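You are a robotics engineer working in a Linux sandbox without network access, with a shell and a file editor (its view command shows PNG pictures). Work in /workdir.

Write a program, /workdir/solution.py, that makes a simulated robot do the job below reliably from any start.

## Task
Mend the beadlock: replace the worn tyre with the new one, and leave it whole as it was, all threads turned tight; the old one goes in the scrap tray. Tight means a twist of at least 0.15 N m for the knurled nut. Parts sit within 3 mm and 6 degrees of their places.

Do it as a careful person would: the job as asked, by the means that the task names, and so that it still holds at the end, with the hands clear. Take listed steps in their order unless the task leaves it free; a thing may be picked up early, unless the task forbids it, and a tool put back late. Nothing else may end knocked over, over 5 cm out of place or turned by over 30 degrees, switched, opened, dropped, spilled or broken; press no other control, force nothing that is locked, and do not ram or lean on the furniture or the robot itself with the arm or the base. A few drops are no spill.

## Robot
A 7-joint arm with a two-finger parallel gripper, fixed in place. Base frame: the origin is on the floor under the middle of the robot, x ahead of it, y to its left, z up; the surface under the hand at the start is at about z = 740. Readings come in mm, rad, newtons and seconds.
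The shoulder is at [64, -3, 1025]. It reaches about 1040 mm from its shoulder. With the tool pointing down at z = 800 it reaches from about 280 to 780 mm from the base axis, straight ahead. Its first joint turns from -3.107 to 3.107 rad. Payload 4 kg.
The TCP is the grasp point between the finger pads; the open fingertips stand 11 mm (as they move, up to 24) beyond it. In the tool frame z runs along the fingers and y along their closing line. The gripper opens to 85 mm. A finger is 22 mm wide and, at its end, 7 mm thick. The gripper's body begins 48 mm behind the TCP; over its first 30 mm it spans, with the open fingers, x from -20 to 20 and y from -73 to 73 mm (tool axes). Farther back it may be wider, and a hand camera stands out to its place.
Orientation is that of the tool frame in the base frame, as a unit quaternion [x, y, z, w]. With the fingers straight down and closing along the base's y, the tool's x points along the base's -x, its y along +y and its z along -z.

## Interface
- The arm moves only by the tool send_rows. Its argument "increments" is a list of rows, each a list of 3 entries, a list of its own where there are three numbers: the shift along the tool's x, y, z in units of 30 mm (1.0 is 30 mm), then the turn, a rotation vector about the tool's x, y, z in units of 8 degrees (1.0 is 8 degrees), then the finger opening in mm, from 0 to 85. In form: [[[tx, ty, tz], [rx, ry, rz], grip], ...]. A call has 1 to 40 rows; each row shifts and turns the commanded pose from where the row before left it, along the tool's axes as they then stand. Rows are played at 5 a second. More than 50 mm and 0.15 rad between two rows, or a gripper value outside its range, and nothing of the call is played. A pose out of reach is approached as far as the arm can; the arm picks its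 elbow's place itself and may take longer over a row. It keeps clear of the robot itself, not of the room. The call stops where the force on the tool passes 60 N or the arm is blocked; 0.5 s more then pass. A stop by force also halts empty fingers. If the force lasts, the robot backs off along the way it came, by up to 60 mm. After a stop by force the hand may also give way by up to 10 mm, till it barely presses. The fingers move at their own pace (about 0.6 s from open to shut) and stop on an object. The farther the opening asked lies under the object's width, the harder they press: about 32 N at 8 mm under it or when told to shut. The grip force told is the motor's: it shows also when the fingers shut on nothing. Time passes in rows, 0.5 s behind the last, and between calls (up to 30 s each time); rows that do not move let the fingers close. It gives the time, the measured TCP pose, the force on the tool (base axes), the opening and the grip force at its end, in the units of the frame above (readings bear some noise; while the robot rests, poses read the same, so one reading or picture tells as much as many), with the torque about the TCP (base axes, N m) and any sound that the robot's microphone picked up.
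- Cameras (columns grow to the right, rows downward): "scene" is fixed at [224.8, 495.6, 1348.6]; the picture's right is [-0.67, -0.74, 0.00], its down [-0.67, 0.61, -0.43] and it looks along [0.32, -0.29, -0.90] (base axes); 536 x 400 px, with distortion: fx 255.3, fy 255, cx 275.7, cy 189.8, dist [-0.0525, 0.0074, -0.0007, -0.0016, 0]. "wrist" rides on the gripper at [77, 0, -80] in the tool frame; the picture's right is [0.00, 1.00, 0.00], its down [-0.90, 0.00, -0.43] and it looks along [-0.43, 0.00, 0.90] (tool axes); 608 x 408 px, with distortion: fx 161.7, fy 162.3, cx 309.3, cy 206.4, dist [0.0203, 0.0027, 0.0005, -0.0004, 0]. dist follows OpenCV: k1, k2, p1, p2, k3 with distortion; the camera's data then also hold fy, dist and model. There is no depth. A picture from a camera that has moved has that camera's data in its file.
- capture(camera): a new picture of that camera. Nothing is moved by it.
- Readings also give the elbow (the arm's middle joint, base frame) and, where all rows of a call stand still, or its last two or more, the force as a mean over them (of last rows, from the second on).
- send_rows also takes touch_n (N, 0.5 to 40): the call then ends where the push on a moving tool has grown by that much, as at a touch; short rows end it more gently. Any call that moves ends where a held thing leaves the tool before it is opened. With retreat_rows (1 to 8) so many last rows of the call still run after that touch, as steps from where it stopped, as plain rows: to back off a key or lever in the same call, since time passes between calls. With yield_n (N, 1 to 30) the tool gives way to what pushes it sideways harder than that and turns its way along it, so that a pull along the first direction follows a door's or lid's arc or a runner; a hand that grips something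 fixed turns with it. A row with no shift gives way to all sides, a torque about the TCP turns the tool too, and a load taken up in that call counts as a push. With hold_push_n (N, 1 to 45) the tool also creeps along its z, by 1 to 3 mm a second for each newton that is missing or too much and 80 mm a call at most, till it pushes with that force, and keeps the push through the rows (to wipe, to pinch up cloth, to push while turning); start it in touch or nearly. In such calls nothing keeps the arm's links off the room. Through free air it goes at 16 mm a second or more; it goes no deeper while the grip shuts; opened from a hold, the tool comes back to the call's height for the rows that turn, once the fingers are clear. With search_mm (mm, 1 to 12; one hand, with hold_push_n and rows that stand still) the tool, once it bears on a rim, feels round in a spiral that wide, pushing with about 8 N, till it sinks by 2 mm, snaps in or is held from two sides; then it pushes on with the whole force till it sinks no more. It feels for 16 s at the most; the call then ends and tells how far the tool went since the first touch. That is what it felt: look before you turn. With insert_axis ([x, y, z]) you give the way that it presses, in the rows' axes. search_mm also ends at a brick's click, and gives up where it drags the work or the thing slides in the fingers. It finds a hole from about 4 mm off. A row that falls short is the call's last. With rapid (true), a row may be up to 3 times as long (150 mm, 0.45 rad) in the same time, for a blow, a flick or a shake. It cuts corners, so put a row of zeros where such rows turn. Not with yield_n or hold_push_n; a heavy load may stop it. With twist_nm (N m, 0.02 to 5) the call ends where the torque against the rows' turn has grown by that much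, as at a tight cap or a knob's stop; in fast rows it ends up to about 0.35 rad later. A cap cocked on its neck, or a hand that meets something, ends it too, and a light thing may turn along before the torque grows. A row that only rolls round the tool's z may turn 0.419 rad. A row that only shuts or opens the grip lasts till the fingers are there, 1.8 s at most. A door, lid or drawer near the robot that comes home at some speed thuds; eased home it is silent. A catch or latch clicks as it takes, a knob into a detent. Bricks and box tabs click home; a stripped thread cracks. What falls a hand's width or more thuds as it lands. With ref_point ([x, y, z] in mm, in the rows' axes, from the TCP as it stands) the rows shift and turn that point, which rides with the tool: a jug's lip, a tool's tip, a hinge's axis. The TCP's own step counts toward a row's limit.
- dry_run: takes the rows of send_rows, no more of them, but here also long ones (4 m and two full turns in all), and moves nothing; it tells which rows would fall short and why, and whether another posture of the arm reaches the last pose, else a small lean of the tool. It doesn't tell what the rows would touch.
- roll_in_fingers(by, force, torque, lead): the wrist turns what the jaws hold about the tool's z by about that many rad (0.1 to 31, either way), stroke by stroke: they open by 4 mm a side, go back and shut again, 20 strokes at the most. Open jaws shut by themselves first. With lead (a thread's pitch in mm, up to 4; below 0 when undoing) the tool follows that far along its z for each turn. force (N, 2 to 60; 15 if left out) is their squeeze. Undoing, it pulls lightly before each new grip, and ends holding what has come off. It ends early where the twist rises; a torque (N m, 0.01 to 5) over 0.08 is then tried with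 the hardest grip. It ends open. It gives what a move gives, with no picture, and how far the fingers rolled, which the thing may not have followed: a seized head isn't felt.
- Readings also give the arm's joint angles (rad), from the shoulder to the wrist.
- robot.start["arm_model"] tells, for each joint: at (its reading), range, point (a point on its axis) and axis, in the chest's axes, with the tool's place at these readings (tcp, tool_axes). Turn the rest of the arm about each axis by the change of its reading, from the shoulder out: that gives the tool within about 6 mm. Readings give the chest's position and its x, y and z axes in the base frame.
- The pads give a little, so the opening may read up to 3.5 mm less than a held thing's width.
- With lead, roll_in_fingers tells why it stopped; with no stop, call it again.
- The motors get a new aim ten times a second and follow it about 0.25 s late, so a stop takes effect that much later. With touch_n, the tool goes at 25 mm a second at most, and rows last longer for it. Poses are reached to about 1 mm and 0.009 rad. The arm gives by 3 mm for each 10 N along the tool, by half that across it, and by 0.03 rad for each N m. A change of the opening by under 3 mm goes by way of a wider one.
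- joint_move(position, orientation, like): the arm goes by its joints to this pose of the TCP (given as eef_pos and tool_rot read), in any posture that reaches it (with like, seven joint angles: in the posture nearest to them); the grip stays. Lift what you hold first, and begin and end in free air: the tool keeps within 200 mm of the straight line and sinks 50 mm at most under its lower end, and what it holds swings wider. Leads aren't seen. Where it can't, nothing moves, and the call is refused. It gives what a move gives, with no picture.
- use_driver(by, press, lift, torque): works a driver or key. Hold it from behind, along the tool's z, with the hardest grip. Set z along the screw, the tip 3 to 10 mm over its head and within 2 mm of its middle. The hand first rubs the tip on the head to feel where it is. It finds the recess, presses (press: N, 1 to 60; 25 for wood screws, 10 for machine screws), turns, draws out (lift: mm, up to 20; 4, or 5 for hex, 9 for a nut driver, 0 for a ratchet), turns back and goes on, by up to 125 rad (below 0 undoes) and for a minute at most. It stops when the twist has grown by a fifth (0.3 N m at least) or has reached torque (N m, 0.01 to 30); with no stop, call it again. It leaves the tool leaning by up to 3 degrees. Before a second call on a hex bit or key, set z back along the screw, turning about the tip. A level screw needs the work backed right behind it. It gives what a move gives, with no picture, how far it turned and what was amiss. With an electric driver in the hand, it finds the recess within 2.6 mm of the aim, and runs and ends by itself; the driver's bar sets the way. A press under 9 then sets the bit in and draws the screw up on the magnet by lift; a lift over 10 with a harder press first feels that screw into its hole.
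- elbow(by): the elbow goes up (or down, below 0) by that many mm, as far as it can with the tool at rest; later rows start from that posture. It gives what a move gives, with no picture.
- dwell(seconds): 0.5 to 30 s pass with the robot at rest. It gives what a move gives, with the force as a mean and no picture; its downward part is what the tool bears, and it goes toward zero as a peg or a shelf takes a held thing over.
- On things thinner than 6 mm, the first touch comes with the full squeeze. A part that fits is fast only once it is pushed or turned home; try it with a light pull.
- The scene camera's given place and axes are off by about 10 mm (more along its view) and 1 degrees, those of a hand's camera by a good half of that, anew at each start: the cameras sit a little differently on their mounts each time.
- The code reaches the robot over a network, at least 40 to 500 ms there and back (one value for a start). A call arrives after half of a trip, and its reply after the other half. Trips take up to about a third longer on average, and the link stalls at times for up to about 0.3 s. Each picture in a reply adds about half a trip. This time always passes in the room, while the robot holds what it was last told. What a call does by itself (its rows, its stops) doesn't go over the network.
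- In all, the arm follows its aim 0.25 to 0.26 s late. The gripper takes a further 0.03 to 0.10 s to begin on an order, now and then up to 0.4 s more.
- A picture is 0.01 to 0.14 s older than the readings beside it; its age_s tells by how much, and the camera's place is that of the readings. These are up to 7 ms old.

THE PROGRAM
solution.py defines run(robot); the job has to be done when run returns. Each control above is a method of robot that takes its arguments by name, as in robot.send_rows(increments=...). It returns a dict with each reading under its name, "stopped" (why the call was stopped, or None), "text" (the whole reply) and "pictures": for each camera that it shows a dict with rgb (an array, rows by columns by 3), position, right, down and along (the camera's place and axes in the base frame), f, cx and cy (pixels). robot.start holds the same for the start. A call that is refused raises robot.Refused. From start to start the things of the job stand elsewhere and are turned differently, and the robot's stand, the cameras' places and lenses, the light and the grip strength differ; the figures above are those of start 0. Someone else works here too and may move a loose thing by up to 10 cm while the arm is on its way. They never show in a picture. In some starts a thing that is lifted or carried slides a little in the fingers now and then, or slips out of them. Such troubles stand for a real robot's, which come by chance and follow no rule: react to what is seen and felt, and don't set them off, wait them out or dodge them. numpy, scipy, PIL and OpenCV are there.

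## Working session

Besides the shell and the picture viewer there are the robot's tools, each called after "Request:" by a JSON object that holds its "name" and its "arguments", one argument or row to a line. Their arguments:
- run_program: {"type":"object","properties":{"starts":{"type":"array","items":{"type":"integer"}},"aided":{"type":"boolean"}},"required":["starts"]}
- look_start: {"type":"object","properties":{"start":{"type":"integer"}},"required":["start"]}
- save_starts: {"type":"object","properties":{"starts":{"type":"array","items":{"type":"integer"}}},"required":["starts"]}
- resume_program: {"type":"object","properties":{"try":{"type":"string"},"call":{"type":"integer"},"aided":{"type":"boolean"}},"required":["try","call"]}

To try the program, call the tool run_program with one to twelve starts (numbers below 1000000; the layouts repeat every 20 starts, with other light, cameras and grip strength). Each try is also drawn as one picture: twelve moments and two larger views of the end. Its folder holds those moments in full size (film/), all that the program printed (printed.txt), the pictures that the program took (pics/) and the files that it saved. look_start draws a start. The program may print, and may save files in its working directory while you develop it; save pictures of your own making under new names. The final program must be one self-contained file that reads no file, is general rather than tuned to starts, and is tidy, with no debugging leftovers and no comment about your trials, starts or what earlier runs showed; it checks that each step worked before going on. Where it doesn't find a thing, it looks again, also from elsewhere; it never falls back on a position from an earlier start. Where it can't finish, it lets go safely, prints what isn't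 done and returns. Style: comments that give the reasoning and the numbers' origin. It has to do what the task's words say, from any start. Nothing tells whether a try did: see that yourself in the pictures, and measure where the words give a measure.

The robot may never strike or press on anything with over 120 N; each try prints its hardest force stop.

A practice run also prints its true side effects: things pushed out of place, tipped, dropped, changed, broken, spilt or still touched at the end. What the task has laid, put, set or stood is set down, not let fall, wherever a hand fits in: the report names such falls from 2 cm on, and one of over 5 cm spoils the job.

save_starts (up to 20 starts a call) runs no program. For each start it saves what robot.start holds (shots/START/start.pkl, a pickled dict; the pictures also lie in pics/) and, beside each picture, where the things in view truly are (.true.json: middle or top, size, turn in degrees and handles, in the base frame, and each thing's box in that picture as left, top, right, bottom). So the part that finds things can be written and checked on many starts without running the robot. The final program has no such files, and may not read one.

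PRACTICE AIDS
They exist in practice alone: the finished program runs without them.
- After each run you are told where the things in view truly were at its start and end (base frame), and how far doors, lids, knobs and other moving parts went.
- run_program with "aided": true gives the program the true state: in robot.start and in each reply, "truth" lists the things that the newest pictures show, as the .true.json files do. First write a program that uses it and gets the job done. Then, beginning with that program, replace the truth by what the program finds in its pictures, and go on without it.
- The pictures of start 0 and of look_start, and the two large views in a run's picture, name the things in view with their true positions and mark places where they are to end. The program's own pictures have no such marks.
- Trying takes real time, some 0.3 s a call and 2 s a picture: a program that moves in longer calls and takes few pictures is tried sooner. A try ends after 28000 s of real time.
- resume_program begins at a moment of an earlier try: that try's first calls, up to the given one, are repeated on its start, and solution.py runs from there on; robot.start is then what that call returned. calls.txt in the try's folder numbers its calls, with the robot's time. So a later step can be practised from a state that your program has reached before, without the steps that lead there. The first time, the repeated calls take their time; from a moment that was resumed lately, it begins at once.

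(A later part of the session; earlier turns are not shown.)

Request:
{"name": "run_program", "arguments": {
  "starts": [1,2,3,5,6,12,15,17,18,19],
  "aided": true
}}

```text
start 1: the program ran to its end; ended at 26 s after 18 calls; force stops 0; side effects: none; picture: runs/014_start1/film.png
truly, at the start (base frame, mm): inner rim middle [417.0, -430.0, 772.0], turned -90.0 degrees; new tyre middle [455.0, -267.0, 762.0], turned 5.0 degrees; outer rim middle [417.0, -430.0, 806.0], turned -90.0 degrees; knurled nut middle [417.0, -430.0, 830.0], turned -90.0 degrees; hub cap middle [417.0, -430.0, 842.0], turned -90.0 degrees; worn tyre middle [417.0, -430.0, 785.0], turned -90.0 degrees; scrap tray top [474.0, -613.0, 744.0], turned -55.0 degrees
truly, at the end (base frame, mm): inner rim middle [417.0, -430.0, 772.0], turned -90.0 degrees; new tyre middle [455.0, -267.0, 762.0], turned 5.0 degrees; outer rim middle [417.0, -430.0, 806.0], turned -90.0 degrees; brass hub weight middle [417.0, -430.0, 820.0], turned -90.0 degrees; knurled nut middle [417.0, -430.0, 830.0], turned -90.0 degrees; hub cap middle [417.0, -430.0, 842.0], turned -90.0 degrees; worn tyre middle [417.0, -430.0, 785.0], turned -90.0 degrees; scrap tray middle [474.0, -613.0, 753.0], turned -55.0 degrees; leaflet middle [705.0, -442.0, 873.0], turned -92.0 degrees; green jerry can middle [467.0, -794.0, 764.0], turned -97.0 degrees; thumb nut middle [397.0, -807.0, 748.0], turned -90.0 degrees; sand ladder middle [333.0, -820.0, 752.0], turned -90.0 degrees; red jerry can middle [460.0, -860.0, 764.0], turned -86.0 degrees; blue jerry can middle [517.0, -860.0, 764.0], turned -81.0 degrees; ladder rest middle [302.0, -820.0, 745.0], turned -90.0 degrees
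 842.0], -90.0, 0), ('worn tyre', [417.0, -430.0, 785.0], -90.0, 0)]
go [ 417. -430.  880.] -> [416.8, -430.6, 880.0] yaw -1.674 F [-0.12, -0.37, -0.11] T [0.01, -0.01, -0.02] w 85.2 0.0 t 14.5 | 
  truth [('inner rim', [417.0, -430.0, 772.0], -90.0, 0), ('new tyre', [455.0, -267.0, 762.0], 5.0, 0), ('outer rim', [417.0, -430.0, 806.0], -90.0, 0), ('brass hub weight', [417.0, -430.0, 820.0], -90.0, 0), ('knurled nut', [417.0, -430.0, 830.0], -90.0, 0), ('hub cap', [417.0, -430.0, 842.0], -90.0, 0), ('worn tyre', [417.0, -430.0, 785.0], -90.0, 0)]
go [ 417. -430.  880.] -> [417.1, -430.6, 880.6] yaw 3.060 F [0.2, -0.04, -0.12] T [0.02, 0.01, 0.02] w 85.2 0.1 t 18.2 | 
  truth [('inner rim', [417.0, -430.0, 772.0], -90.0, 0), ('new tyre', [455.0, -267.0, 762.0], 5.0, 0), ('outer rim', [417.0, -430.0, 806.0], -90.0, 0), ('brass hub weight', [417.0, -430.0, 820.0], -90.0, 0), ('knurled nut', [417.0, -430.0, 830.0], -90.0, 0), ('hub cap', [417.0, -430.0, 842.0], -90.0, 0), ('worn tyre', [417.0, -430.0, 785.0], -90.0, 0)]
go [ 493.7 -436.6  885. ] -> [491.8, -434.8, 884.5] yaw 3.060 F [0.46, -0.06, 0.35] T [0.02, 0.02, -0.03] w 85.2 0.0 t 20.0 | 
  truth [('inner rim', [417.0, -430.0, 772.0], -90.0, 0), ('new tyre', [455.0, -267.0, 762.0], 5.0, 0), ('outer rim', [417.0, -430.0, 806.0], -90.0, 0), ('knurled nut', [417.0, -430.0, 830.0], -90.0, 0), ('hub cap', [417.0, -430.0, 842.0], -90.0, 0), ('worn tyre', [417.0, -430.0, 785.0], -90.0, 0)]
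go [ 359.5 -360.8  940. ] -> [359.7, -360.9, 941.1] yaw -2.447 F [-0.16, -0.15, 0.1] T [0.0, -0.03, 0.01] w 85.2 0.1 t 22.8 | 
  truth [('inner rim', [417.0, -430.0, 772.0], -90.0, 0), ('new tyre', [455.0, -267.0, 762.0], 5.0, 0), ('outer rim', [417.0, -430.0, 806.0], -90.0, 0), ('brass hub weight', [417.0, -430.0, 820.0], -90.0, 0), ('knurled nut', [417.0, -430.0, 830.0], -90.0, 0), ('hub cap', [417.0, -430.0, 842.0], -90.0, 0), ('worn tyre', [417.0, -430.0, 785.0], -90.0, 0)]
go [ 476.7 -436.4  890. ] -> [476.3, -436.2, 889.1] yaw -1.679 F [0.72, -0.2, 0.28] T [-0.01, 0.01, 0.0] w 85.2 0.0 t 25.6 | 
  truth [('inner rim', [417.0, -430.0, 772.0], -90.0, 0), ('new tyre', [455.0, -267.0, 762.0], 5.0, 0), ('outer rim', [417.0, -430.0, 806.0], -90.0, 0), ('brass hub weight', [417.0, -430.0, 820.0], -90.0, 0), ('knurled nut', [417.0, -430.0, 830.0], -90.0, 0), ('hub cap', [417.0, -430.0, 842.0], -90.0, 0), ('worn tyre', [417.0, -430.0, 785.0], -90.0, 0)]
[-0.906, 1.056, 0.087, 0.681, -0.305, 1.674, -0.71] [280.6, -289.2, 1230.8]

start 2: the program ran to its end; ended at 29 s after 18 calls; force stops 0; side effects: none; picture: runs/014_start2/film.png
truly, at the start (base frame, mm): new tyre middle [136.0, 694.0, 762.0], turned -175.0 degrees; outer rim middle [230.0, 567.0, 806.0], turned 0.0 degrees; knurled nut middle [230.0, 567.0, 830.0], turned 0.0 degrees; hub cap middle [230.0, 567.0, 842.0], turned 0.0 degrees; worn tyre middle [230.0, 567.0, 785.0], turned 0.0 degrees; scrap tray top [398.0, 659.0, 744.0], turned 34.0 degrees
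truly, at the end (base frame, mm): inner rim middle [230.0, 567.0, 772.0], turned 0.0 degrees; new tyre middle [136.0, 694.0, 762.0], turned -175.0 degrees; outer rim middle [230.0, 567.0, 806.0], turned 0.0 degrees; brass hub weight middle [230.0, 567.0, 820.0], turned 0.0 degrees; knurled nut middle [230.0, 567.0, 830.0], turned 0.0 degrees; hub cap middle [230.0, 567.0, 842.0], turned 0.0 degrees; worn tyre middle [230.0, 567.0, 785.0], turned 0.0 degrees; scrap tray top [398.0, 659.0, 744.0], turned 34.0 degrees; scrap tray middle [398.0, 659.0, 753.0], turned 34.0 degrees; leaflet middle [336.0, 889.0, 873.0], turned 1.0 degrees; green jerry can middle [594.0, 617.0, 764.0], turned -7.0 degrees; thumb nut middle [607.0, 547.0, 748.0], turned 0.0 degrees
0, 567.0, 806.0], 0.0, 0), ('brass hub weight', [230.0, 567.0, 820.0], 0.0, 0), ('knurled nut', [230.0, 567.0, 830.0], 0.0, 0), ('hub cap', [230.0, 567.0, 842.0], 0.0, 0), ('worn tyre', [230.0, 567.0, 785.0], 0.0, 0)]
go [230. 567. 880.] -> [230.4, 566.7, 879.7] yaw 0.481 F [0.16, 0.33, -0.15] T [0.04, 0.02, -0.02] w 85.3 0.1 t 16.9 | 
  truth [('inner rim', [230.0, 567.0, 772.0], 0.0, 0), ('new tyre', [136.0, 694.0, 762.0], -175.0, 0), ('outer rim', [230.0, 567.0, 806.0], 0.0, 0), ('brass hub weight', [230.0, 567.0, 820.0], 0.0, 0), ('knurled nut', [230.0, 567.0, 830.0], 0.0, 0), ('hub cap', [230.0, 567.0, 842.0], 0.0, 0), ('worn tyre', [230.0, 567.0, 785.0], 0.0, 0)]
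go [230. 567. 880.] -> [229.5, 566.7, 880.3] yaw -1.066 F [0.13, -0.22, 0.14] T [-0.01, -0.03, 0.01] w 85.3 0.1 t 20.8 | 
  truth [('inner rim', [230.0, 567.0, 772.0], 0.0, 0), ('new tyre', [136.0, 694.0, 762.0], -175.0, 0), ('outer rim', [230.0, 567.0, 806.0], 0.0, 0), ('knurled nut', [230.0, 567.0, 830.0], 0.0, 0), ('hub cap', [230.0, 567.0, 842.0], 0.0, 0), ('worn tyre', [230.0, 567.0, 785.0], 0.0, 0)]
go [193.1 634.6 885. ] -> [192.4, 634.3, 885.4] yaw -1.068 F [-0.2, 0.39, 0.75] T [-0.01, -0.02, 0.02] w 85.3 0.0 t 22.6 | 
  truth [('inner rim', [230.0, 567.0, 772.0], 0.0, 0), ('new tyre', [136.0, 694.0, 762.0], -175.0, 0), ('outer rim', [230.0, 567.0, 806.0], 0.0, 0), ('knurled nut', [230.0, 567.0, 830.0], 0.0, 0), ('hub cap', [230.0, 567.0, 842.0], 0.0, 0), ('worn tyre', [230.0, 567.0, 785.0], 0.0, 0)]
go [204.2 480.8 940. ] -> [205.0, 481.7, 939.0] yaw -0.291 F [-0.27, 0.12, 0.02] T [0.01, 0.01, -0.04] w 85.3 0.0 t 25.3 | 
  truth [('inner rim', [230.0, 567.0, 772.0], 0.0, 0), ('new tyre', [136.0, 694.0, 762.0], -175.0, 0), ('outer rim', [230.0, 567.0, 806.0], 0.0, 0), ('brass hub weight', [230.0, 567.0, 820.0], 0.0, 0), ('knurled nut', [230.0, 567.0, 830.0], 0.0, 0), ('hub cap', [230.0, 567.0, 842.0], 0.0, 0), ('worn tyre', [230.0, 567.0, 785.0], 0.0, 0)]
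go [202.3 620.2 890. ] -> [202.6, 621.4, 890.4] yaw 0.482 F [-0.43, 0.19, 0.23] T [0.02, -0.01, 0.01] w 85.3 0.0 t 28.3 | 
  truth [('inner rim', [230.0, 567.0, 772.0], 0.0, 0), ('new tyre', [136.0, 694.0, 762.0], -175.0, 0), ('outer rim', [230.0, 567.0, 806.0], 0.0, 0), ('brass hub weight', [230.0, 567.0, 820.0], 0.0, 0), ('knurled nut', [230.0, 567.0, 830.0], 0.0, 0), ('hub cap', [230.0, 567.0, 842.0], 0.0, 0), ('worn tyre', [230.0, 567.0, 785.0], 0.0, 0)]
[1.241, 1.227, 0.091, 0.293, -0.328, 1.876, -0.778] [195.8, 371.2, 1166.2]

start 3: the program ran to its end; ended at 30 s after 18 calls; force stops 0; side effects: none; picture: runs/014_start3/film.png
truly, at the start (base frame, mm): inner rim middle [417.0, -330.0, 772.0], turned -90.0 degrees; new tyre middle [472.0, -186.0, 762.0], turned -95.0 degrees; outer rim middle [417.0, -330.0, 806.0], turned -90.0 degrees; brass hub weight middle [417.0, -330.0, 820.0], turned -90.0 degrees; knurled nut middle [417.0, -330.0, 830.0], turned -90.0 degrees; hub cap middle [417.0, -330.0, 842.0], turned -90.0 degrees; worn tyre middle [417.0, -330.0, 785.0], turned -90.0 degrees; scrap tray top [359.0, -487.0, 744.0], turned -96.0 degrees; red fuse middle [509.0, 179.0, 756.0], turned -90.0 degrees; narrow terminal plug middle [565.0, 183.0, 758.0], turned -90.0 degrees; relay middle [619.0, 187.0, 761.0], turned -90.0 degrees; fuse holder middle [567.0, 217.0, 747.0], turned -90.0 degrees; blue fuse middle [509.0, 255.0, 756.0], turned -90.0 degrees; wide terminal plug middle [565.0, 243.0, 758.0], turned -90.0 degrees; radio module middle [619.0, 245.0, 754.0], turned -90.0 degrees
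truly, at the end (base frame, mm): inner rim middle [417.0, -330.0, 772.0], turned -90.0 degrees; new tyre middle [472.0, -186.0, 762.0], turned -95.0 degrees; outer rim middle [417.0, -330.0, 806.0], turned -90.0 degrees; brass hub weight middle [417.0, -330.0, 820.0], turned -90.0 degrees; knurled nut middle [417.0, -330.0, 830.0], turned -90.0 degrees; hub cap middle [417.0, -330.0, 842.0], turned -90.0 degrees; worn tyre middle [417.0, -330.0, 785.0], turned -90.0 degrees; scrap tray top [359.0, -487.0, 744.0], turned -96.0 degrees; scrap tray middle [359.0, -487.0, 753.0], turned -96.0 degrees; leaflet middle [745.0, -390.0, 873.0], turned -100.0 degrees; green jerry can middle [467.0, -694.0, 764.0], turned -97.0 degrees
830.0], -90.0, 0), ('hub cap', [417.0, -330.0, 842.0], -90.0, 0), ('worn tyre', [417.0, -330.0, 785.0], -90.0, 0)]
go [ 417. -330.  880.] -> [416.9, -330.7, 880.2] yaw -1.545 F [-0.04, -0.2, 0.01] T [0.03, 0.01, -0.02] w 85.2 0.1 t 18.4 | 
  truth [('inner rim', [417.0, -330.0, 772.0], -90.0, 0), ('new tyre', [472.0, -186.0, 762.0], -95.0, 0), ('outer rim', [417.0, -330.0, 806.0], -90.0, 0), ('brass hub weight', [417.0, -330.0, 820.0], -90.0, 0), ('knurled nut', [417.0, -330.0, 830.0], -90.0, 0), ('hub cap', [417.0, -330.0, 842.0], -90.0, 0), ('worn tyre', [417.0, -330.0, 785.0], -90.0, 0)]
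go [ 417. -330.  880.] -> [416.4, -330.2, 879.8] yaw -3.092 F [0.05, 0.36, -0.15] T [-0.01, -0.04, 0.0] w 85.2 0.1 t 22.2 | 
  truth [('inner rim', [417.0, -330.0, 772.0], -90.0, 0), ('new tyre', [472.0, -186.0, 762.0], -95.0, 0), ('outer rim', [417.0, -330.0, 806.0], -90.0, 0), ('brass hub weight', [417.0, -330.0, 820.0], -90.0, 0), ('knurled nut', [417.0, -330.0, 830.0], -90.0, 0), ('hub cap', [417.0, -330.0, 842.0], -90.0, 0), ('worn tyre', [417.0, -330.0, 785.0], -90.0, 0)]
go [ 493.9 -326.5  885. ] -> [495.0, -326.4, 884.5] yaw -3.094 F [0.6, 0.36, 0.25] T [0.01, -0.01, 0.0] w 85.2 0.0 t 23.9 | 
  truth [('inner rim', [417.0, -330.0, 772.0], -90.0, 0), ('new tyre', [472.0, -186.0, 762.0], -95.0, 0), ('outer rim', [417.0, -330.0, 806.0], -90.0, 0), ('knurled nut', [417.0, -330.0, 830.0], -90.0, 0), ('hub cap', [417.0, -330.0, 842.0], -90.0, 0), ('worn tyre', [417.0, -330.0, 785.0], -90.0, 0)]
go [ 350.9 -269.   940. ] -> [350.3, -269.3, 940.2] yaw -2.316 F [-0.49, 0.43, -0.02] T [0.02, 0.01, 0.0] w 85.2 0.1 t 26.7 | 
  truth [('inner rim', [417.0, -330.0, 772.0], -90.0, 0), ('new tyre', [472.0, -186.0, 762.0], -95.0, 0), ('outer rim', [417.0, -330.0, 806.0], -90.0, 0), ('knurled nut', [417.0, -330.0, 830.0], -90.0, 0), ('hub cap', [417.0, -330.0, 842.0], -90.0, 0), ('worn tyre', [417.0, -330.0, 785.0], -90.0, 0)]
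go [ 477.  -328.5  890. ] -> [476.7, -328.6, 890.1] yaw -1.545 F [-0.07, -0.15, 0.25] T [0.0, -0.02, -0.02] w 85.2 0.0 t 29.5 | 
  truth [('inner rim', [417.0, -330.0, 772.0], -90.0, 0), ('new tyre', [472.0, -186.0, 762.0], -95.0, 0), ('outer rim', [417.0, -330.0, 806.0], -90.0, 0), ('brass hub weight', [417.0, -330.0, 820.0], -90.0, 0), ('knurled nut', [417.0, -330.0, 830.0], -90.0, 0), ('hub cap', [417.0, -330.0, 842.0], -90.0, 0), ('worn tyre', [417.0, -330.0, 785.0], -90.0, 0)]
[-0.833, 0.848, -0.056, 1.126, -0.201, 1.431, -0.7] [269.8, -237.6, 1301.6]

start 5: the program ran to its end; ended at 32 s after 18 calls; force stops 0; side effects: none; picture: runs/014_start5/film.png
truly, at the start (base frame, mm): new tyre middle [278.0, 477.0, 762.0], turned 26.0 degrees; outer rim middle [430.0, 517.0, 806.0], turned 0.0 degrees; brass hub weight middle [430.0, 517.0, 820.0], turned 0.0 degrees; knurled nut middle [430.0, 517.0, 830.0], turned 0.0 degrees; hub cap middle [430.0, 517.0, 842.0], turned 0.0 degrees; worn tyre middle [430.0, 517.0, 785.0], turned 0.0 degrees; scrap tray top [594.0, 423.0, 744.0], turned 5.0 degrees
truly, at the end (base frame, mm): inner rim middle [430.0, 517.0, 772.0], turned 0.0 degrees; new tyre middle [278.0, 477.0, 762.0], turned 26.0 degrees; outer rim middle [430.0, 517.0, 806.0], turned 0.0 degrees; brass hub weight middle [430.0, 517.0, 820.0], turned 0.0 degrees; knurled nut middle [430.0, 517.0, 830.0], turned 0.0 degrees; hub cap middle [430.0, 517.0, 842.0], turned 0.0 degrees; worn tyre middle [430.0, 517.0, 785.0], turned 0.0 degrees; scrap tray top [594.0, 423.0, 744.0], turned 5.0 degrees; leaflet middle [475.0, 791.0, 873.0], turned -3.0 degrees; scrap tray middle [594.0, 423.0, 753.0], turned 5.0 degrees
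, 0), ('hub cap', [430.0, 517.0, 842.0], 0.0, 0), ('worn tyre', [430.0, 517.0, 785.0], 0.0, 0)]
go [430. 517. 880.] -> [429.3, 517.1, 880.2] yaw 0.154 F [0.11, -0.08, 0.09] T [-0.04, -0.01, -0.01] w 85.2 0.0 t 19.3 | 
  truth [('inner rim', [430.0, 517.0, 772.0], 0.0, 0), ('new tyre', [278.0, 477.0, 762.0], 26.0, 0), ('outer rim', [430.0, 517.0, 806.0], 0.0, 0), ('knurled nut', [430.0, 517.0, 830.0], 0.0, 0), ('hub cap', [430.0, 517.0, 842.0], 0.0, 0), ('worn tyre', [430.0, 517.0, 785.0], 0.0, 0)]
go [430. 517. 880.] -> [431.2, 517.2, 879.4] yaw -1.399 F [0.16, -0.1, 0.23] T [-0.04, -0.02, 0.03] w 85.2 0.0 t 23.4 | 
  truth [('inner rim', [430.0, 517.0, 772.0], 0.0, 0), ('new tyre', [278.0, 477.0, 762.0], 26.0, 0), ('outer rim', [430.0, 517.0, 806.0], 0.0, 0), ('brass hub weight', [430.0, 517.0, 820.0], 0.0, 0), ('knurled nut', [430.0, 517.0, 830.0], 0.0, 0), ('hub cap', [430.0, 517.0, 842.0], 0.0, 0), ('worn tyre', [430.0, 517.0, 785.0], 0.0, 0)]
go [416.9 592.9 885. ] -> [414.9, 592.6, 884.7] yaw -1.398 F [-0.44, 0.32, 0.15] T [0.01, -0.01, -0.05] w 85.2 0.0 t 25.6 | 
  truth [('inner rim', [430.0, 517.0, 772.0], 0.0, 0), ('new tyre', [278.0, 477.0, 762.0], 26.0, 0), ('outer rim', [430.0, 517.0, 806.0], 0.0, 0), ('knurled nut', [430.0, 517.0, 830.0], 0.0, 0), ('hub cap', [430.0, 517.0, 842.0], 0.0, 0), ('worn tyre', [430.0, 517.0, 785.0], 0.0, 0)]
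go [377.7 443.8 940. ] -> [375.7, 444.6, 939.0] yaw -0.622 F [-0.3, -0.24, 0.08] T [-0.02, -0.03, -0.03] w 85.2 0.0 t 28.6 | 
  truth [('inner rim', [430.0, 517.0, 772.0], 0.0, 0), ('new tyre', [278.0, 477.0, 762.0], 26.0, 0), ('outer rim', [430.0, 517.0, 806.0], 0.0, 0), ('brass hub weight', [430.0, 517.0, 820.0], 0.0, 0), ('knurled nut', [430.0, 517.0, 830.0], 0.0, 0), ('hub cap', [430.0, 517.0, 842.0], 0.0, 0), ('worn tyre', [430.0, 517.0, 785.0], 0.0, 0)]
go [421.1 576.3 890. ] -> [414.4, 554.0, 897.1] yaw 0.024 F [0.2, 0.3, 0.5] T [0.02, 0.0, 0.01] w 85.2 0.0 t 31.4 | out of reach, approached as far as the arm can: row 6 (row 6: joint 4 at its end (1 is at the shoulder); short by 3.0 mm and 0.017 rad)
  truth [('inner rim', [430.0, 517.0, 772.0], 0.0, 0), ('new tyre', [278.0, 477.0, 762.0], 26.0, 0), ('outer rim', [430.0, 517.0, 806.0], 0.0, 0), ('brass hub weight', [430.0, 517.0, 820.0], 0.0, 0), ('knurled nut', [430.0, 517.0, 830.0], 0.0, 0), ('hub cap', [430.0, 517.0, 842.0], 0.0, 0), ('worn tyre', [430.0, 517.0, 785.0], 0.0, 0)]
[0.901, 1.321, 0.115, 0.04, -0.349, 1.976, -0.941] [317.0, 317.5, 1128.4]

start 6: the program ran to its end; ended at 26 s after 18 calls; force stops 0; side effects: none; picture: runs/014_start6/film.png
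truly, at the start (base frame, mm): inner rim middle [330.0, 467.0, 772.0], turned 0.0 degrees; new tyre middle [201.0, 462.0, 762.0], turned 179.0 degrees; outer rim middle [330.0, 467.0, 806.0], turned 0.0 degrees; knurled nut middle [330.0, 467.0, 830.0], turned 0.0 degrees; hub cap middle [330.0, 467.0, 842.0], turned 0.0 degrees; worn tyre middle [330.0, 467.0, 785.0], turned 0.0 degrees; scrap tray top [526.0, 480.0, 744.0], turned 14.0 degrees; leaflet middle [391.0, 701.0, 873.0], turned -6.0 degrees
truly, at the end (base frame, mm): inner rim middle [330.0, 467.0, 772.0], turned 0.0 degrees; new tyre middle [201.0, 462.0, 762.0], turned 179.0 degrees; outer rim middle [330.0, 467.0, 806.0], turned 0.0 degrees; brass hub weight middle [330.0, 467.0, 820.0], turned 0.0 degrees; knurled nut middle [330.0, 467.0, 830.0], turned 0.0 degrees; hub cap middle [330.0, 467.0, 842.0], turned 0.0 degrees; worn tyre middle [330.0, 467.0, 785.0], turned 0.0 degrees; scrap tray top [526.0, 480.0, 744.0], turned 14.0 degrees; leaflet middle [391.0, 701.0, 873.0], turned -6.0 degrees; scrap tray middle [526.0, 480.0, 753.0], turned 14.0 degrees; green jerry can middle [694.0, 517.0, 764.0], turned -7.0 degrees; thumb nut middle [707.0, 447.0, 748.0], turned 0.0 degrees
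, [330.0, 467.0, 820.0], 0.0, 0), ('knurled nut', [330.0, 467.0, 830.0], 0.0, 0), ('hub cap', [330.0, 467.0, 842.0], 0.0, 0), ('worn tyre', [330.0, 467.0, 785.0], 0.0, 0)]
go [330. 467. 880.] -> [329.1, 467.6, 880.2] yaw 0.245 F [0.04, -0.04, -0.18] T [0.02, -0.01, -0.02] w 84.9 0.1 t 15.2 | 
  truth [('inner rim', [330.0, 467.0, 772.0], 0.0, 0), ('new tyre', [201.0, 462.0, 762.0], 179.0, 0), ('outer rim', [330.0, 467.0, 806.0], 0.0, 0), ('brass hub weight', [330.0, 467.0, 820.0], 0.0, 0), ('knurled nut', [330.0, 467.0, 830.0], 0.0, 0), ('hub cap', [330.0, 467.0, 842.0], 0.0, 0), ('worn tyre', [330.0, 467.0, 785.0], 0.0, 0)]
go [330. 467. 880.] -> [329.6, 467.2, 879.8] yaw -1.300 F [-0.13, -0.34, 0.24] T [0.02, 0.01, -0.04] w 84.9 0.1 t 18.8 | 
  truth [('inner rim', [330.0, 467.0, 772.0], 0.0, 0), ('new tyre', [201.0, 462.0, 762.0], 179.0, 0), ('outer rim', [330.0, 467.0, 806.0], 0.0, 0), ('brass hub weight', [330.0, 467.0, 820.0], 0.0, 0), ('knurled nut', [330.0, 467.0, 830.0], 0.0, 0), ('hub cap', [330.0, 467.0, 842.0], 0.0, 0), ('worn tyre', [330.0, 467.0, 785.0], 0.0, 0)]
go [309.7 541.3 885. ] -> [309.5, 540.1, 885.8] yaw -1.300 F [-0.22, 0.68, 0.12] T [-0.03, 0.02, 0.01] w 84.9 0.0 t 20.4 | 
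  truth [('inner rim', [330.0, 467.0, 772.0], 0.0, 0), ('new tyre', [201.0, 462.0, 762.0], 179.0, 0), ('outer rim', [330.0, 467.0, 806.0], 0.0, 0), ('knurled nut', [330.0, 467.0, 830.0], 0.0, 0), ('hub cap', [330.0, 467.0, 842.0], 0.0, 0), ('worn tyre', [330.0, 467.0, 785.0], 0.0, 0)]
go [285. 389. 940.] -> [284.1, 388.7, 940.9] yaw -0.522 F [0.08, -0.57, 0.33] T [-0.04, 0.01, 0.0] w 84.9 0.1 t 22.8 | 
  truth [('inner rim', [330.0, 467.0, 772.0], 0.0, 0), ('new tyre', [201.0, 462.0, 762.0], 179.0, 0), ('outer rim', [330.0, 467.0, 806.0], 0.0, 0), ('brass hub weight', [330.0, 467.0, 820.0], 0.0, 0), ('knurled nut', [330.0, 467.0, 830.0], 0.0, 0), ('hub cap', [330.0, 467.0, 842.0], 0.0, 0), ('worn tyre', [330.0, 467.0, 785.0], 0.0, 0)]
go [315.4 525.2 890. ] -> [315.0, 525.2, 890.3] yaw 0.247 F [-0.05, 0.57, 0.03] T [-0.02, -0.02, 0.0] w 84.9 0.0 t 25.4 | 
  truth [('inner rim', [330.0, 467.0, 772.0], 0.0, 0), ('new tyre', [201.0, 462.0, 762.0], 179.0, 0), ('outer rim', [330.0, 467.0, 806.0], 0.0, 0), ('brass hub weight', [330.0, 467.0, 820.0], 0.0, 0), ('knurled nut', [330.0, 467.0, 830.0], 0.0, 0), ('hub cap', [330.0, 467.0, 842.0], 0.0, 0), ('worn tyre', [330.0, 467.0, 785.0], 0.0, 0)]
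[0.974, 0.99, -0.051, 0.824, -0.199, 1.583, -0.738] [262.1, 291.0, 1255.3]

start 12: the program ran to its end; ended at 28 s after 18 calls; force stops 0; side effects: none; picture: runs/014_start12/film.png
truly, at the start (base frame, mm): new tyre middle [179.0, 470.0, 762.0], turned 147.0 degrees; outer rim middle [330.0, 467.0, 806.0], turned 0.0 degrees; brass hub weight middle [330.0, 467.0, 820.0], turned 0.0 degrees; knurled nut middle [330.0, 467.0, 830.0], turned 0.0 degrees; hub cap middle [330.0, 467.0, 842.0], turned 0.0 degrees; worn tyre middle [330.0, 467.0, 785.0], turned 0.0 degrees; scrap tray top [529.0, 434.0, 744.0], turned 23.0 degrees; scrap tray middle [529.0, 434.0, 753.0], turned 23.0 degrees
truly, at the end (base frame, mm): inner rim middle [330.0, 467.0, 772.0], turned 0.0 degrees; new tyre middle [179.0, 470.0, 762.0], turned 147.0 degrees; outer rim middle [330.0, 467.0, 806.0], turned 0.0 degrees; brass hub weight middle [330.0, 467.0, 820.0], turned 0.0 degrees; knurled nut middle [330.0, 467.0, 830.0], turned 0.0 degrees; hub cap middle [330.0, 467.0, 842.0], turned 0.0 degrees; worn tyre middle [330.0, 467.0, 785.0], turned 0.0 degrees; scrap tray top [529.0, 434.0, 744.0], turned 23.0 degrees; leaflet middle [430.0, 708.0, 873.0], turned -13.0 degrees; scrap tray middle [529.0, 434.0, 753.0], turned 23.0 degrees; green jerry can middle [694.0, 517.0, 764.0], turned -7.0 degrees
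er rim', [330.0, 467.0, 806.0], 0.0, 0), ('brass hub weight', [330.0, 467.0, 820.0], 0.0, 0), ('knurled nut', [330.0, 467.0, 830.0], 0.0, 0), ('hub cap', [330.0, 467.0, 842.0], 0.0, 0), ('worn tyre', [330.0, 467.0, 785.0], 0.0, 0)]
go [330. 467. 880.] -> [329.6, 467.2, 879.9] yaw 0.247 F [-0.21, 0.18, 0.35] T [0.0, -0.02, 0.01] w 85.3 0.0 t 17.6 | 
  truth [('inner rim', [330.0, 467.0, 772.0], 0.0, 0), ('new tyre', [179.0, 470.0, 762.0], 147.0, 0), ('outer rim', [330.0, 467.0, 806.0], 0.0, 0), ('brass hub weight', [330.0, 467.0, 820.0], 0.0, 0), ('knurled nut', [330.0, 467.0, 830.0], 0.0, 0), ('hub cap', [330.0, 467.0, 842.0], 0.0, 0), ('worn tyre', [330.0, 467.0, 785.0], 0.0, 0)]
go [330. 467. 880.] -> [330.3, 467.4, 880.3] yaw -1.304 F [0.0, 0.18, -0.21] T [0.0, -0.03, 0.01] w 85.3 0.0 t 21.2 | 
  truth [('inner rim', [330.0, 467.0, 772.0], 0.0, 0), ('new tyre', [179.0, 470.0, 762.0], 147.0, 0), ('outer rim', [330.0, 467.0, 806.0], 0.0, 0), ('brass hub weight', [330.0, 467.0, 820.0], 0.0, 0), ('knurled nut', [330.0, 467.0, 830.0], 0.0, 0), ('hub cap', [330.0, 467.0, 842.0], 0.0, 0), ('worn tyre', [330.0, 467.0, 785.0], 0.0, 0)]
go [309.7 541.3 885. ] -> [308.4, 543.8, 885.1] yaw -1.303 F [-0.67, 0.36, 0.44] T [-0.02, 0.01, 0.01] w 85.3 0.1 t 22.8 | 
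  truth [('inner rim', [330.0, 467.0, 772.0], 0.0, 0), ('new tyre', [179.0, 470.0, 762.0], 147.0, 0), ('outer rim', [330.0, 467.0, 806.0], 0.0, 0), ('knurled nut', [330.0, 467.0, 830.0], 0.0, 0), ('hub cap', [330.0, 467.0, 842.0], 0.0, 0), ('worn tyre', [330.0, 467.0, 785.0], 0.0, 0)]
go [285. 389. 940.] -> [286.9, 390.6, 940.9] yaw -0.520 F [-0.07, -0.71, 0.06] T [0.03, -0.01, 0.0] w 85.3 0.0 t 25.2 | 
  truth [('inner rim', [330.0, 467.0, 772.0], 0.0, 0), ('new tyre', [179.0, 470.0, 762.0], 147.0, 0), ('outer rim', [330.0, 467.0, 806.0], 0.0, 0), ('knurled nut', [330.0, 467.0, 830.0], 0.0, 0), ('hub cap', [330.0, 467.0, 842.0], 0.0, 0), ('worn tyre', [330.0, 467.0, 785.0], 0.0, 0)]
go [315.4 525.2 890. ] -> [314.9, 524.0, 888.9] yaw 0.241 F [0.12, 0.26, 0.3] T [0.03, -0.04, 0.01] w 85.3 0.0 t 27.8 | 
  truth [('inner rim', [330.0, 467.0, 772.0], 0.0, 0), ('new tyre', [179.0, 470.0, 762.0], 147.0, 0), ('outer rim', [330.0, 467.0, 806.0], 0.0, 0), ('brass hub weight', [330.0, 467.0, 820.0], 0.0, 0), ('knurled nut', [330.0, 467.0, 830.0], 0.0, 0), ('hub cap', [330.0, 467.0, 842.0], 0.0, 0), ('worn tyre', [330.0, 467.0, 785.0], 0.0, 0)]
[0.981, 0.99, -0.035, 0.827, -0.206, 1.585, -0.737] [262.5, 288.3, 1251.8]

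start 15: the program ran to its end; ended at 30 s after 18 calls; force stops 0; side effects: none; picture: runs/014_start15/film.png
truly, at the start (base frame, mm): new tyre middle [159.0, 645.0, 762.0], turned -12.0 degrees; outer rim middle [230.0, 517.0, 806.0], turned 0.0 degrees; knurled nut middle [230.0, 517.0, 830.0], turned 0.0 degrees; hub cap middle [230.0, 517.0, 842.0], turned 0.0 degrees; worn tyre middle [230.0, 517.0, 785.0], turned 0.0 degrees; scrap tray top [379.0, 512.0, 744.0], turned -3.0 degrees
truly, at the end (base frame, mm): inner rim middle [230.0, 517.0, 772.0], turned 0.0 degrees; new tyre middle [159.0, 645.0, 762.0], turned -12.0 degrees; outer rim middle [230.0, 517.0, 806.0], turned 0.0 degrees; brass hub weight middle [230.0, 517.0, 820.0], turned 0.0 degrees; knurled nut middle [230.0, 517.0, 830.0], turned 0.0 degrees; hub cap middle [230.0, 517.0, 842.0], turned 0.0 degrees; worn tyre middle [230.0, 517.0, 785.0], turned 0.0 degrees; scrap tray top [379.0, 512.0, 744.0], turned -3.0 degrees; scrap tray middle [379.0, 512.0, 753.0], turned -3.0 degrees; leaflet middle [272.0, 853.0, 873.0], turned -6.0 degrees
 [-0.02, -0.02, 0.01] w 85.5 0.1 t 13.8 | 
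  truth [('inner rim', [230.0, 517.0, 772.0], 0.0, 0), ('new tyre', [159.0, 645.0, 762.0], -12.0, 0), ('outer rim', [230.0, 517.0, 806.0], 0.0, 0), ('knurled nut', [230.0, 517.0, 830.0], 0.0, 0), ('hub cap', [230.0, 517.0, 842.0], 0.0, 0), ('worn tyre', [230.0, 517.0, 785.0], 0.0, 0)]
go [230. 517. 880.] -> [230.2, 516.9, 879.8] yaw 0.454 F [-0.24, 0.17, 0.01] T [0.0, 0.02, -0.02] w 85.5 0.0 t 17.9 | 
  truth [('inner rim', [230.0, 517.0, 772.0], 0.0, 0), ('new tyre', [159.0, 645.0, 762.0], -12.0, 0), ('outer rim', [230.0, 517.0, 806.0], 0.0, 0), ('knurled nut', [230.0, 517.0, 830.0], 0.0, 0), ('hub cap', [230.0, 517.0, 842.0], 0.0, 0), ('worn tyre', [230.0, 517.0, 785.0], 0.0, 0)]
go [230. 517. 880.] -> [230.1, 517.2, 880.1] yaw -1.094 F [0.28, -0.22, -0.01] T [0.02, -0.01, 0.0] w 85.5 0.2 t 21.9 | 
  truth [('inner rim', [230.0, 517.0, 772.0], 0.0, 0), ('new tyre', [159.0, 645.0, 762.0], -12.0, 0), ('outer rim', [230.0, 517.0, 806.0], 0.0, 0), ('knurled nut', [230.0, 517.0, 830.0], 0.0, 0), ('hub cap', [230.0, 517.0, 842.0], 0.0, 0), ('worn tyre', [230.0, 517.0, 785.0], 0.0, 0)]
go [194.9 585.5 885. ] -> [195.2, 585.0, 884.9] yaw -1.091 F [-0.37, 0.33, 0.13] T [-0.02, -0.01, -0.03] w 85.5 0.0 t 23.9 | 
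  truth [('inner rim', [230.0, 517.0, 772.0], 0.0, 0), ('new tyre', [159.0, 645.0, 762.0], -12.0, 0), ('outer rim', [230.0, 517.0, 806.0], 0.0, 0), ('knurled nut', [230.0, 517.0, 830.0], 0.0, 0), ('hub cap', [230.0, 517.0, 842.0], 0.0, 0), ('worn tyre', [230.0, 517.0, 785.0], 0.0, 0)]
go [202.  431.5 940. ] -> [201.8, 431.0, 940.0] yaw -0.317 F [-0.02, -0.2, 0.44] T [-0.01, 0.04, -0.03] w 85.5 0.1 t 26.7 | 
  truth [('inner rim', [230.0, 517.0, 772.0], 0.0, 0), ('new tyre', [159.0, 645.0, 762.0], -12.0, 0), ('outer rim', [230.0, 517.0, 806.0], 0.0, 0), ('knurled nut', [230.0, 517.0, 830.0], 0.0, 0), ('hub cap', [230.0, 517.0, 842.0], 0.0, 0), ('worn tyre', [230.0, 517.0, 785.0], 0.0, 0)]
go [203.7 570.9 890. ] -> [204.3, 571.3, 890.5] yaw 0.457 F [0.33, 0.33, 0.05] T [-0.01, 0.0, -0.03] w 85.5 0.0 t 29.7 | 
  truth [('inner rim', [230.0, 517.0, 772.0], 0.0, 0), ('new tyre', [159.0, 645.0, 762.0], -12.0, 0), ('outer rim', [230.0, 517.0, 806.0], 0.0, 0), ('brass hub weight', [230.0, 517.0, 820.0], 0.0, 0), ('knurled nut', [230.0, 517.0, 830.0], 0.0, 0), ('hub cap', [230.0, 517.0, 842.0], 0.0, 0), ('worn tyre', [230.0, 517.0, 785.0], 0.0, 0)]
[1.213, 1.002, 0.042, 0.791, -0.265, 1.609, -0.705] [190.1, 328.3, 1251.7]

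start 17: the program ran to its end; ended at 30 s after 18 calls; force stops 0; side effects: none; picture: runs/014_start17/film.png
truly, at the start (base frame, mm): inner rim middle [280.0, 517.0, 772.0], turned 0.0 degrees; new tyre middle [141.0, 608.0, 762.0], turned -176.0 degrees; outer rim middle [280.0, 517.0, 806.0], turned 0.0 degrees; brass hub weight middle [280.0, 517.0, 820.0], turned 0.0 degrees; knurled nut middle [280.0, 517.0, 830.0], turned 0.0 degrees; hub cap middle [280.0, 517.0, 842.0], turned 0.0 degrees; worn tyre middle [280.0, 517.0, 785.0], turned 0.0 degrees; scrap tray top [483.0, 498.0, 744.0], turned -15.0 degrees
truly, at the end (base frame, mm): inner rim middle [280.0, 517.0, 772.0], turned 0.0 degrees; new tyre middle [141.0, 608.0, 762.0], turned -176.0 degrees; outer rim middle [280.0, 517.0, 806.0], turned 0.0 degrees; brass hub weight middle [280.0, 517.0, 820.0], turned 0.0 degrees; knurled nut middle [280.0, 517.0, 830.0], turned 0.0 degrees; hub cap middle [280.0, 517.0, 842.0], turned 0.0 degrees; worn tyre middle [280.0, 517.0, 785.0], turned 0.0 degrees; scrap tray top [483.0, 498.0, 744.0], turned -15.0 degrees; leaflet middle [434.0, 728.0, 873.0], turned -3.0 degrees; scrap tray middle [483.0, 498.0, 753.0], turned -15.0 degrees; green jerry can middle [644.0, 567.0, 764.0], turned -7.0 degrees; thumb nut middle [657.0, 497.0, 748.0], turned 0.0 degrees
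80.0, 517.0, 806.0], 0.0, 0), ('brass hub weight', [280.0, 517.0, 820.0], 0.0, 0), ('knurled nut', [280.0, 517.0, 830.0], 0.0, 0), ('hub cap', [280.0, 517.0, 842.0], 0.0, 0), ('worn tyre', [280.0, 517.0, 785.0], 0.0, 0)]
go [280. 517. 880.] -> [280.4, 518.0, 879.5] yaw 0.364 F [0.0, -0.21, 0.23] T [0.03, 0.01, -0.01] w 85.3 0.1 t 18.0 | 
  truth [('inner rim', [280.0, 517.0, 772.0], 0.0, 0), ('new tyre', [141.0, 608.0, 762.0], -176.0, 0), ('outer rim', [280.0, 517.0, 806.0], 0.0, 0), ('brass hub weight', [280.0, 517.0, 820.0], 0.0, 0), ('knurled nut', [280.0, 517.0, 830.0], 0.0, 0), ('hub cap', [280.0, 517.0, 842.0], 0.0, 0), ('worn tyre', [280.0, 517.0, 785.0], 0.0, 0)]
go [280. 517. 880.] -> [280.9, 516.8, 880.5] yaw -1.179 F [-0.14, 0.01, 0.1] T [0.03, -0.01, -0.03] w 85.3 0.0 t 21.8 | 
  truth [('inner rim', [280.0, 517.0, 772.0], 0.0, 0), ('new tyre', [141.0, 608.0, 762.0], -176.0, 0), ('outer rim', [280.0, 517.0, 806.0], 0.0, 0), ('brass hub weight', [280.0, 517.0, 820.0], 0.0, 0), ('knurled nut', [280.0, 517.0, 830.0], 0.0, 0), ('hub cap', [280.0, 517.0, 842.0], 0.0, 0), ('worn tyre', [280.0, 517.0, 785.0], 0.0, 0)]
go [250.8 588.2 885. ] -> [251.2, 587.3, 882.6] yaw -1.179 F [-0.15, 0.47, 0.12] T [-0.01, -0.01, 0.0] w 85.3 0.1 t 23.7 | 
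  truth [('inner rim', [280.0, 517.0, 772.0], 0.0, 0), ('new tyre', [141.0, 608.0, 762.0], -176.0, 0), ('outer rim', [280.0, 517.0, 806.0], 0.0, 0), ('knurled nut', [280.0, 517.0, 830.0], 0.0, 0), ('hub cap', [280.0, 517.0, 842.0], 0.0, 0), ('worn tyre', [280.0, 517.0, 785.0], 0.0, 0)]
go [244.8 434.2 940. ] -> [245.2, 433.3, 938.5] yaw -0.401 F [-0.17, -0.58, -0.18] T [0.01, 0.01, 0.05] w 85.3 0.0 t 26.3 | 
  truth [('inner rim', [280.0, 517.0, 772.0], 0.0, 0), ('new tyre', [141.0, 608.0, 762.0], -176.0, 0), ('outer rim', [280.0, 517.0, 806.0], 0.0, 0), ('knurled nut', [280.0, 517.0, 830.0], 0.0, 0), ('hub cap', [280.0, 517.0, 842.0], 0.0, 0), ('worn tyre', [280.0, 517.0, 785.0], 0.0, 0)]
go [258.4 573.  890. ] -> [258.9, 573.5, 889.2] yaw 0.368 F [0.02, 0.24, -0.27] T [0.04, 0.0, 0.01] w 85.3 0.0 t 29.1 | 
  truth [('inner rim', [280.0, 517.0, 772.0], 0.0, 0), ('new tyre', [141.0, 608.0, 762.0], -176.0, 0), ('outer rim', [280.0, 517.0, 806.0], 0.0, 0), ('brass hub weight', [280.0, 517.0, 820.0], 0.0, 0), ('knurled nut', [280.0, 517.0, 830.0], 0.0, 0), ('hub cap', [280.0, 517.0, 842.0], 0.0, 0), ('worn tyre', [280.0, 517.0, 785.0], 0.0, 0)]
[1.129, 1.072, 0.052, 0.646, -0.279, 1.688, -0.726] [223.7, 331.8, 1227.2]

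start 18: the program ran to its end; ended at 33 s after 18 calls; force stops 0; side effects: none; picture: runs/014_start18/film.png
truly, at the start (base frame, mm): inner rim middle [330.0, 467.0, 772.0], turned 0.0 degrees; new tyre middle [189.0, 484.0, 762.0], turned 116.0 degrees; outer rim middle [330.0, 467.0, 806.0], turned 0.0 degrees; knurled nut middle [330.0, 467.0, 830.0], turned 0.0 degrees; hub cap middle [330.0, 467.0, 842.0], turned 0.0 degrees; worn tyre middle [330.0, 467.0, 785.0], turned 0.0 degrees; scrap tray top [533.0, 436.0, 744.0], turned 31.0 degrees; leaflet middle [389.0, 686.0, 873.0], turned 1.0 degrees
truly, at the end (base frame, mm): inner rim middle [330.0, 467.0, 772.0], turned 0.0 degrees; new tyre middle [189.0, 484.0, 762.0], turned 116.0 degrees; outer rim middle [330.0, 467.0, 806.0], turned 0.0 degrees; brass hub weight middle [330.0, 467.0, 820.0], turned 0.0 degrees; knurled nut middle [330.0, 467.0, 830.0], turned 0.0 degrees; hub cap middle [330.0, 467.0, 842.0], turned 0.0 degrees; worn tyre middle [330.0, 467.0, 785.0], turned 0.0 degrees; leaflet middle [389.0, 686.0, 873.0], turned 1.0 degrees; scrap tray middle [533.0, 436.0, 753.0], turned 31.0 degrees; green jerry can middle [694.0, 517.0, 764.0], turned -7.0 degrees; thumb nut middle [707.0, 447.0, 748.0], turned 0.0 degrees
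weight', [330.0, 467.0, 820.0], 0.0, 0), ('knurled nut', [330.0, 467.0, 830.0], 0.0, 0), ('hub cap', [330.0, 467.0, 842.0], 0.0, 0), ('worn tyre', [330.0, 467.0, 785.0], 0.0, 0)]
go [330. 467. 880.] -> [330.2, 467.3, 879.9] yaw 0.247 F [0.18, 0.38, -0.16] T [0.0, 0.02, 0.02] w 85.3 0.0 t 18.8 | 
  truth [('inner rim', [330.0, 467.0, 772.0], 0.0, 0), ('new tyre', [189.0, 484.0, 762.0], 116.0, 0), ('outer rim', [330.0, 467.0, 806.0], 0.0, 0), ('brass hub weight', [330.0, 467.0, 820.0], 0.0, 0), ('knurled nut', [330.0, 467.0, 830.0], 0.0, 0), ('hub cap', [330.0, 467.0, 842.0], 0.0, 0), ('worn tyre', [330.0, 467.0, 785.0], 0.0, 0)]
go [330. 467. 880.] -> [330.0, 467.0, 880.7] yaw -1.303 F [0.18, -0.09, 0.1] T [-0.03, 0.01, 0.0] w 85.3 0.0 t 23.2 | 
  truth [('inner rim', [330.0, 467.0, 772.0], 0.0, 0), ('new tyre', [189.0, 484.0, 762.0], 116.0, 0), ('outer rim', [330.0, 467.0, 806.0], 0.0, 0), ('brass hub weight', [330.0, 467.0, 820.0], 0.0, 0), ('knurled nut', [330.0, 467.0, 830.0], 0.0, 0), ('hub cap', [330.0, 467.0, 842.0], 0.0, 0), ('worn tyre', [330.0, 467.0, 785.0], 0.0, 0)]
go [309.7 541.3 885. ] -> [309.7, 541.3, 885.7] yaw -1.300 F [-0.25, 0.75, 0.11] T [-0.02, 0.03, -0.04] w 85.3 0.1 t 25.5 | 
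  truth [('inner rim', [330.0, 467.0, 772.0], 0.0, 0), ('new tyre', [189.0, 484.0, 762.0], 116.0, 0), ('outer rim', [330.0, 467.0, 806.0], 0.0, 0), ('knurled nut', [330.0, 467.0, 830.0], 0.0, 0), ('hub cap', [330.0, 467.0, 842.0], 0.0, 0), ('worn tyre', [330.0, 467.0, 785.0], 0.0, 0)]
go [285. 389. 940.] -> [285.6, 388.9, 939.6] yaw -0.526 F [-0.18, -0.34, 0.33] T [0.01, 0.0, 0.03] w 85.3 0.2 t 28.7 | 
  truth [('inner rim', [330.0, 467.0, 772.0], 0.0, 0), ('new tyre', [189.0, 484.0, 762.0], 116.0, 0), ('outer rim', [330.0, 467.0, 806.0], 0.0, 0), ('brass hub weight', [330.0, 467.0, 820.0], 0.0, 0), ('knurled nut', [330.0, 467.0, 830.0], 0.0, 0), ('hub cap', [330.0, 467.0, 842.0], 0.0, 0), ('worn tyre', [330.0, 467.0, 785.0], 0.0, 0)]
go [315.4 525.2 890. ] -> [315.9, 524.8, 890.0] yaw 0.251 F [0.09, 0.43, 0.14] T [0.02, 0.02, 0.01] w 85.3 0.0 t 32.0 | 
  truth [('inner rim', [330.0, 467.0, 772.0], 0.0, 0), ('new tyre', [189.0, 484.0, 762.0], 116.0, 0), ('outer rim', [330.0, 467.0, 806.0], 0.0, 0), ('brass hub weight', [330.0, 467.0, 820.0], 0.0, 0), ('knurled nut', [330.0, 467.0, 830.0], 0.0, 0), ('hub cap', [330.0, 467.0, 842.0], 0.0, 0), ('worn tyre', [330.0, 467.0, 785.0], 0.0, 0)]
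[0.977, 0.995, -0.038, 0.817, -0.208, 1.592, -0.731] [265.1, 290.4, 1254.6]

start 19: the program ran to its end; ended at 31 s after 18 calls; force stops 0; side effects: none; picture: runs/014_start19/film.png
truly, at the start (base frame, mm): inner rim middle [280.0, 517.0, 772.0], turned 0.0 degrees; new tyre middle [58.0, 508.0, 762.0], turned 53.0 degrees; outer rim middle [280.0, 517.0, 806.0], turned 0.0 degrees; knurled nut middle [280.0, 517.0, 830.0], turned 0.0 degrees; hub cap middle [280.0, 517.0, 842.0], turned 0.0 degrees; worn tyre middle [280.0, 517.0, 785.0], turned 0.0 degrees; scrap tray top [462.0, 493.0, 744.0], turned -25.0 degrees
truly, at the end (base frame, mm): inner rim middle [280.0, 517.0, 772.0], turned 0.0 degrees; new tyre middle [58.0, 508.0, 762.0], turned 53.0 degrees; outer rim middle [280.0, 517.0, 806.0], turned 0.0 degrees; brass hub weight middle [280.0, 517.0, 820.0], turned 0.0 degrees; knurled nut middle [280.0, 517.0, 830.0], turned 0.0 degrees; hub cap middle [280.0, 517.0, 842.0], turned 0.0 degrees; worn tyre middle [280.0, 517.0, 785.0], turned 0.0 degrees; scrap tray top [462.0, 493.0, 744.0], turned -25.0 degrees; scrap tray middle [462.0, 493.0, 753.0], turned -25.0 degrees; leaflet middle [377.0, 801.0, 873.0], turned 13.0 degrees; green jerry can middle [644.0, 567.0, 764.0], turned -7.0 degrees; thumb nut middle [657.0, 497.0, 748.0], turned 0.0 degrees
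brass hub weight', [280.0, 517.0, 820.0], 0.0, 0), ('knurled nut', [280.0, 517.0, 830.0], 0.0, 0), ('hub cap', [280.0, 517.0, 842.0], 0.0, 0), ('worn tyre', [280.0, 517.0, 785.0], 0.0, 0)]
go [280. 517. 880.] -> [280.0, 517.1, 880.5] yaw 0.368 F [0.14, 0.09, 0.51] T [0.01, 0.03, -0.02] w 85.0 0.0 t 18.1 | 
  truth [('inner rim', [280.0, 517.0, 772.0], 0.0, 0), ('new tyre', [58.0, 508.0, 762.0], 53.0, 0), ('outer rim', [280.0, 517.0, 806.0], 0.0, 0), ('brass hub weight', [280.0, 517.0, 820.0], 0.0, 0), ('knurled nut', [280.0, 517.0, 830.0], 0.0, 0), ('hub cap', [280.0, 517.0, 842.0], 0.0, 0), ('worn tyre', [280.0, 517.0, 785.0], 0.0, 0)]
go [280. 517. 880.] -> [280.7, 518.3, 880.8] yaw -1.179 F [-0.32, -0.17, -0.08] T [0.0, -0.02, 0.0] w 85.0 0.0 t 22.4 | 
  truth [('inner rim', [280.0, 517.0, 772.0], 0.0, 0), ('new tyre', [58.0, 508.0, 762.0], 53.0, 0), ('outer rim', [280.0, 517.0, 806.0], 0.0, 0), ('brass hub weight', [280.0, 517.0, 820.0], 0.0, 0), ('knurled nut', [280.0, 517.0, 830.0], 0.0, 0), ('hub cap', [280.0, 517.0, 842.0], 0.0, 0), ('worn tyre', [280.0, 517.0, 785.0], 0.0, 0)]
go [250.8 588.2 885. ] -> [249.7, 589.0, 884.9] yaw -1.179 F [-0.57, 0.51, 0.34] T [0.03, 0.0, -0.03] w 85.0 0.0 t 24.4 | 
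  truth [('inner rim', [280.0, 517.0, 772.0], 0.0, 0), ('new tyre', [58.0, 508.0, 762.0], 53.0, 0), ('outer rim', [280.0, 517.0, 806.0], 0.0, 0), ('knurled nut', [280.0, 517.0, 830.0], 0.0, 0), ('hub cap', [280.0, 517.0, 842.0], 0.0, 0), ('worn tyre', [280.0, 517.0, 785.0], 0.0, 0)]
go [244.8 434.2 940. ] -> [243.6, 432.5, 939.9] yaw -0.397 F [0.37, -0.9, 0.0] T [0.04, -0.01, -0.02] w 85.0 0.1 t 27.4 | 
  truth [('inner rim', [280.0, 517.0, 772.0], 0.0, 0), ('new tyre', [58.0, 508.0, 762.0], 53.0, 0), ('outer rim', [280.0, 517.0, 806.0], 0.0, 0), ('brass hub weight', [280.0, 517.0, 820.0], 0.0, 0), ('knurled nut', [280.0, 517.0, 830.0], 0.0, 0), ('hub cap', [280.0, 517.0, 842.0], 0.0, 0), ('worn tyre', [280.0, 517.0, 785.0], 0.0, 0)]
go [258.4 573.  890. ] -> [258.8, 571.7, 888.7] yaw 0.371 F [0.28, 0.3, 0.3] T [0.01, 0.0, 0.03] w 85.0 0.0 t 30.6 | 
  truth [('inner rim', [280.0, 517.0, 772.0], 0.0, 0), ('new tyre', [58.0, 508.0, 762.0], 53.0, 0), ('outer rim', [280.0, 517.0, 806.0], 0.0, 0), ('brass hub weight', [280.0, 517.0, 820.0], 0.0, 0), ('knurled nut', [280.0, 517.0, 830.0], 0.0, 0), ('hub cap', [280.0, 517.0, 842.0], 0.0, 0), ('worn tyre', [280.0, 517.0, 785.0], 0.0, 0)]
[1.136, 1.066, 0.072, 0.658, -0.291, 1.684, -0.716] [222.6, 332.9, 1229.0]
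```

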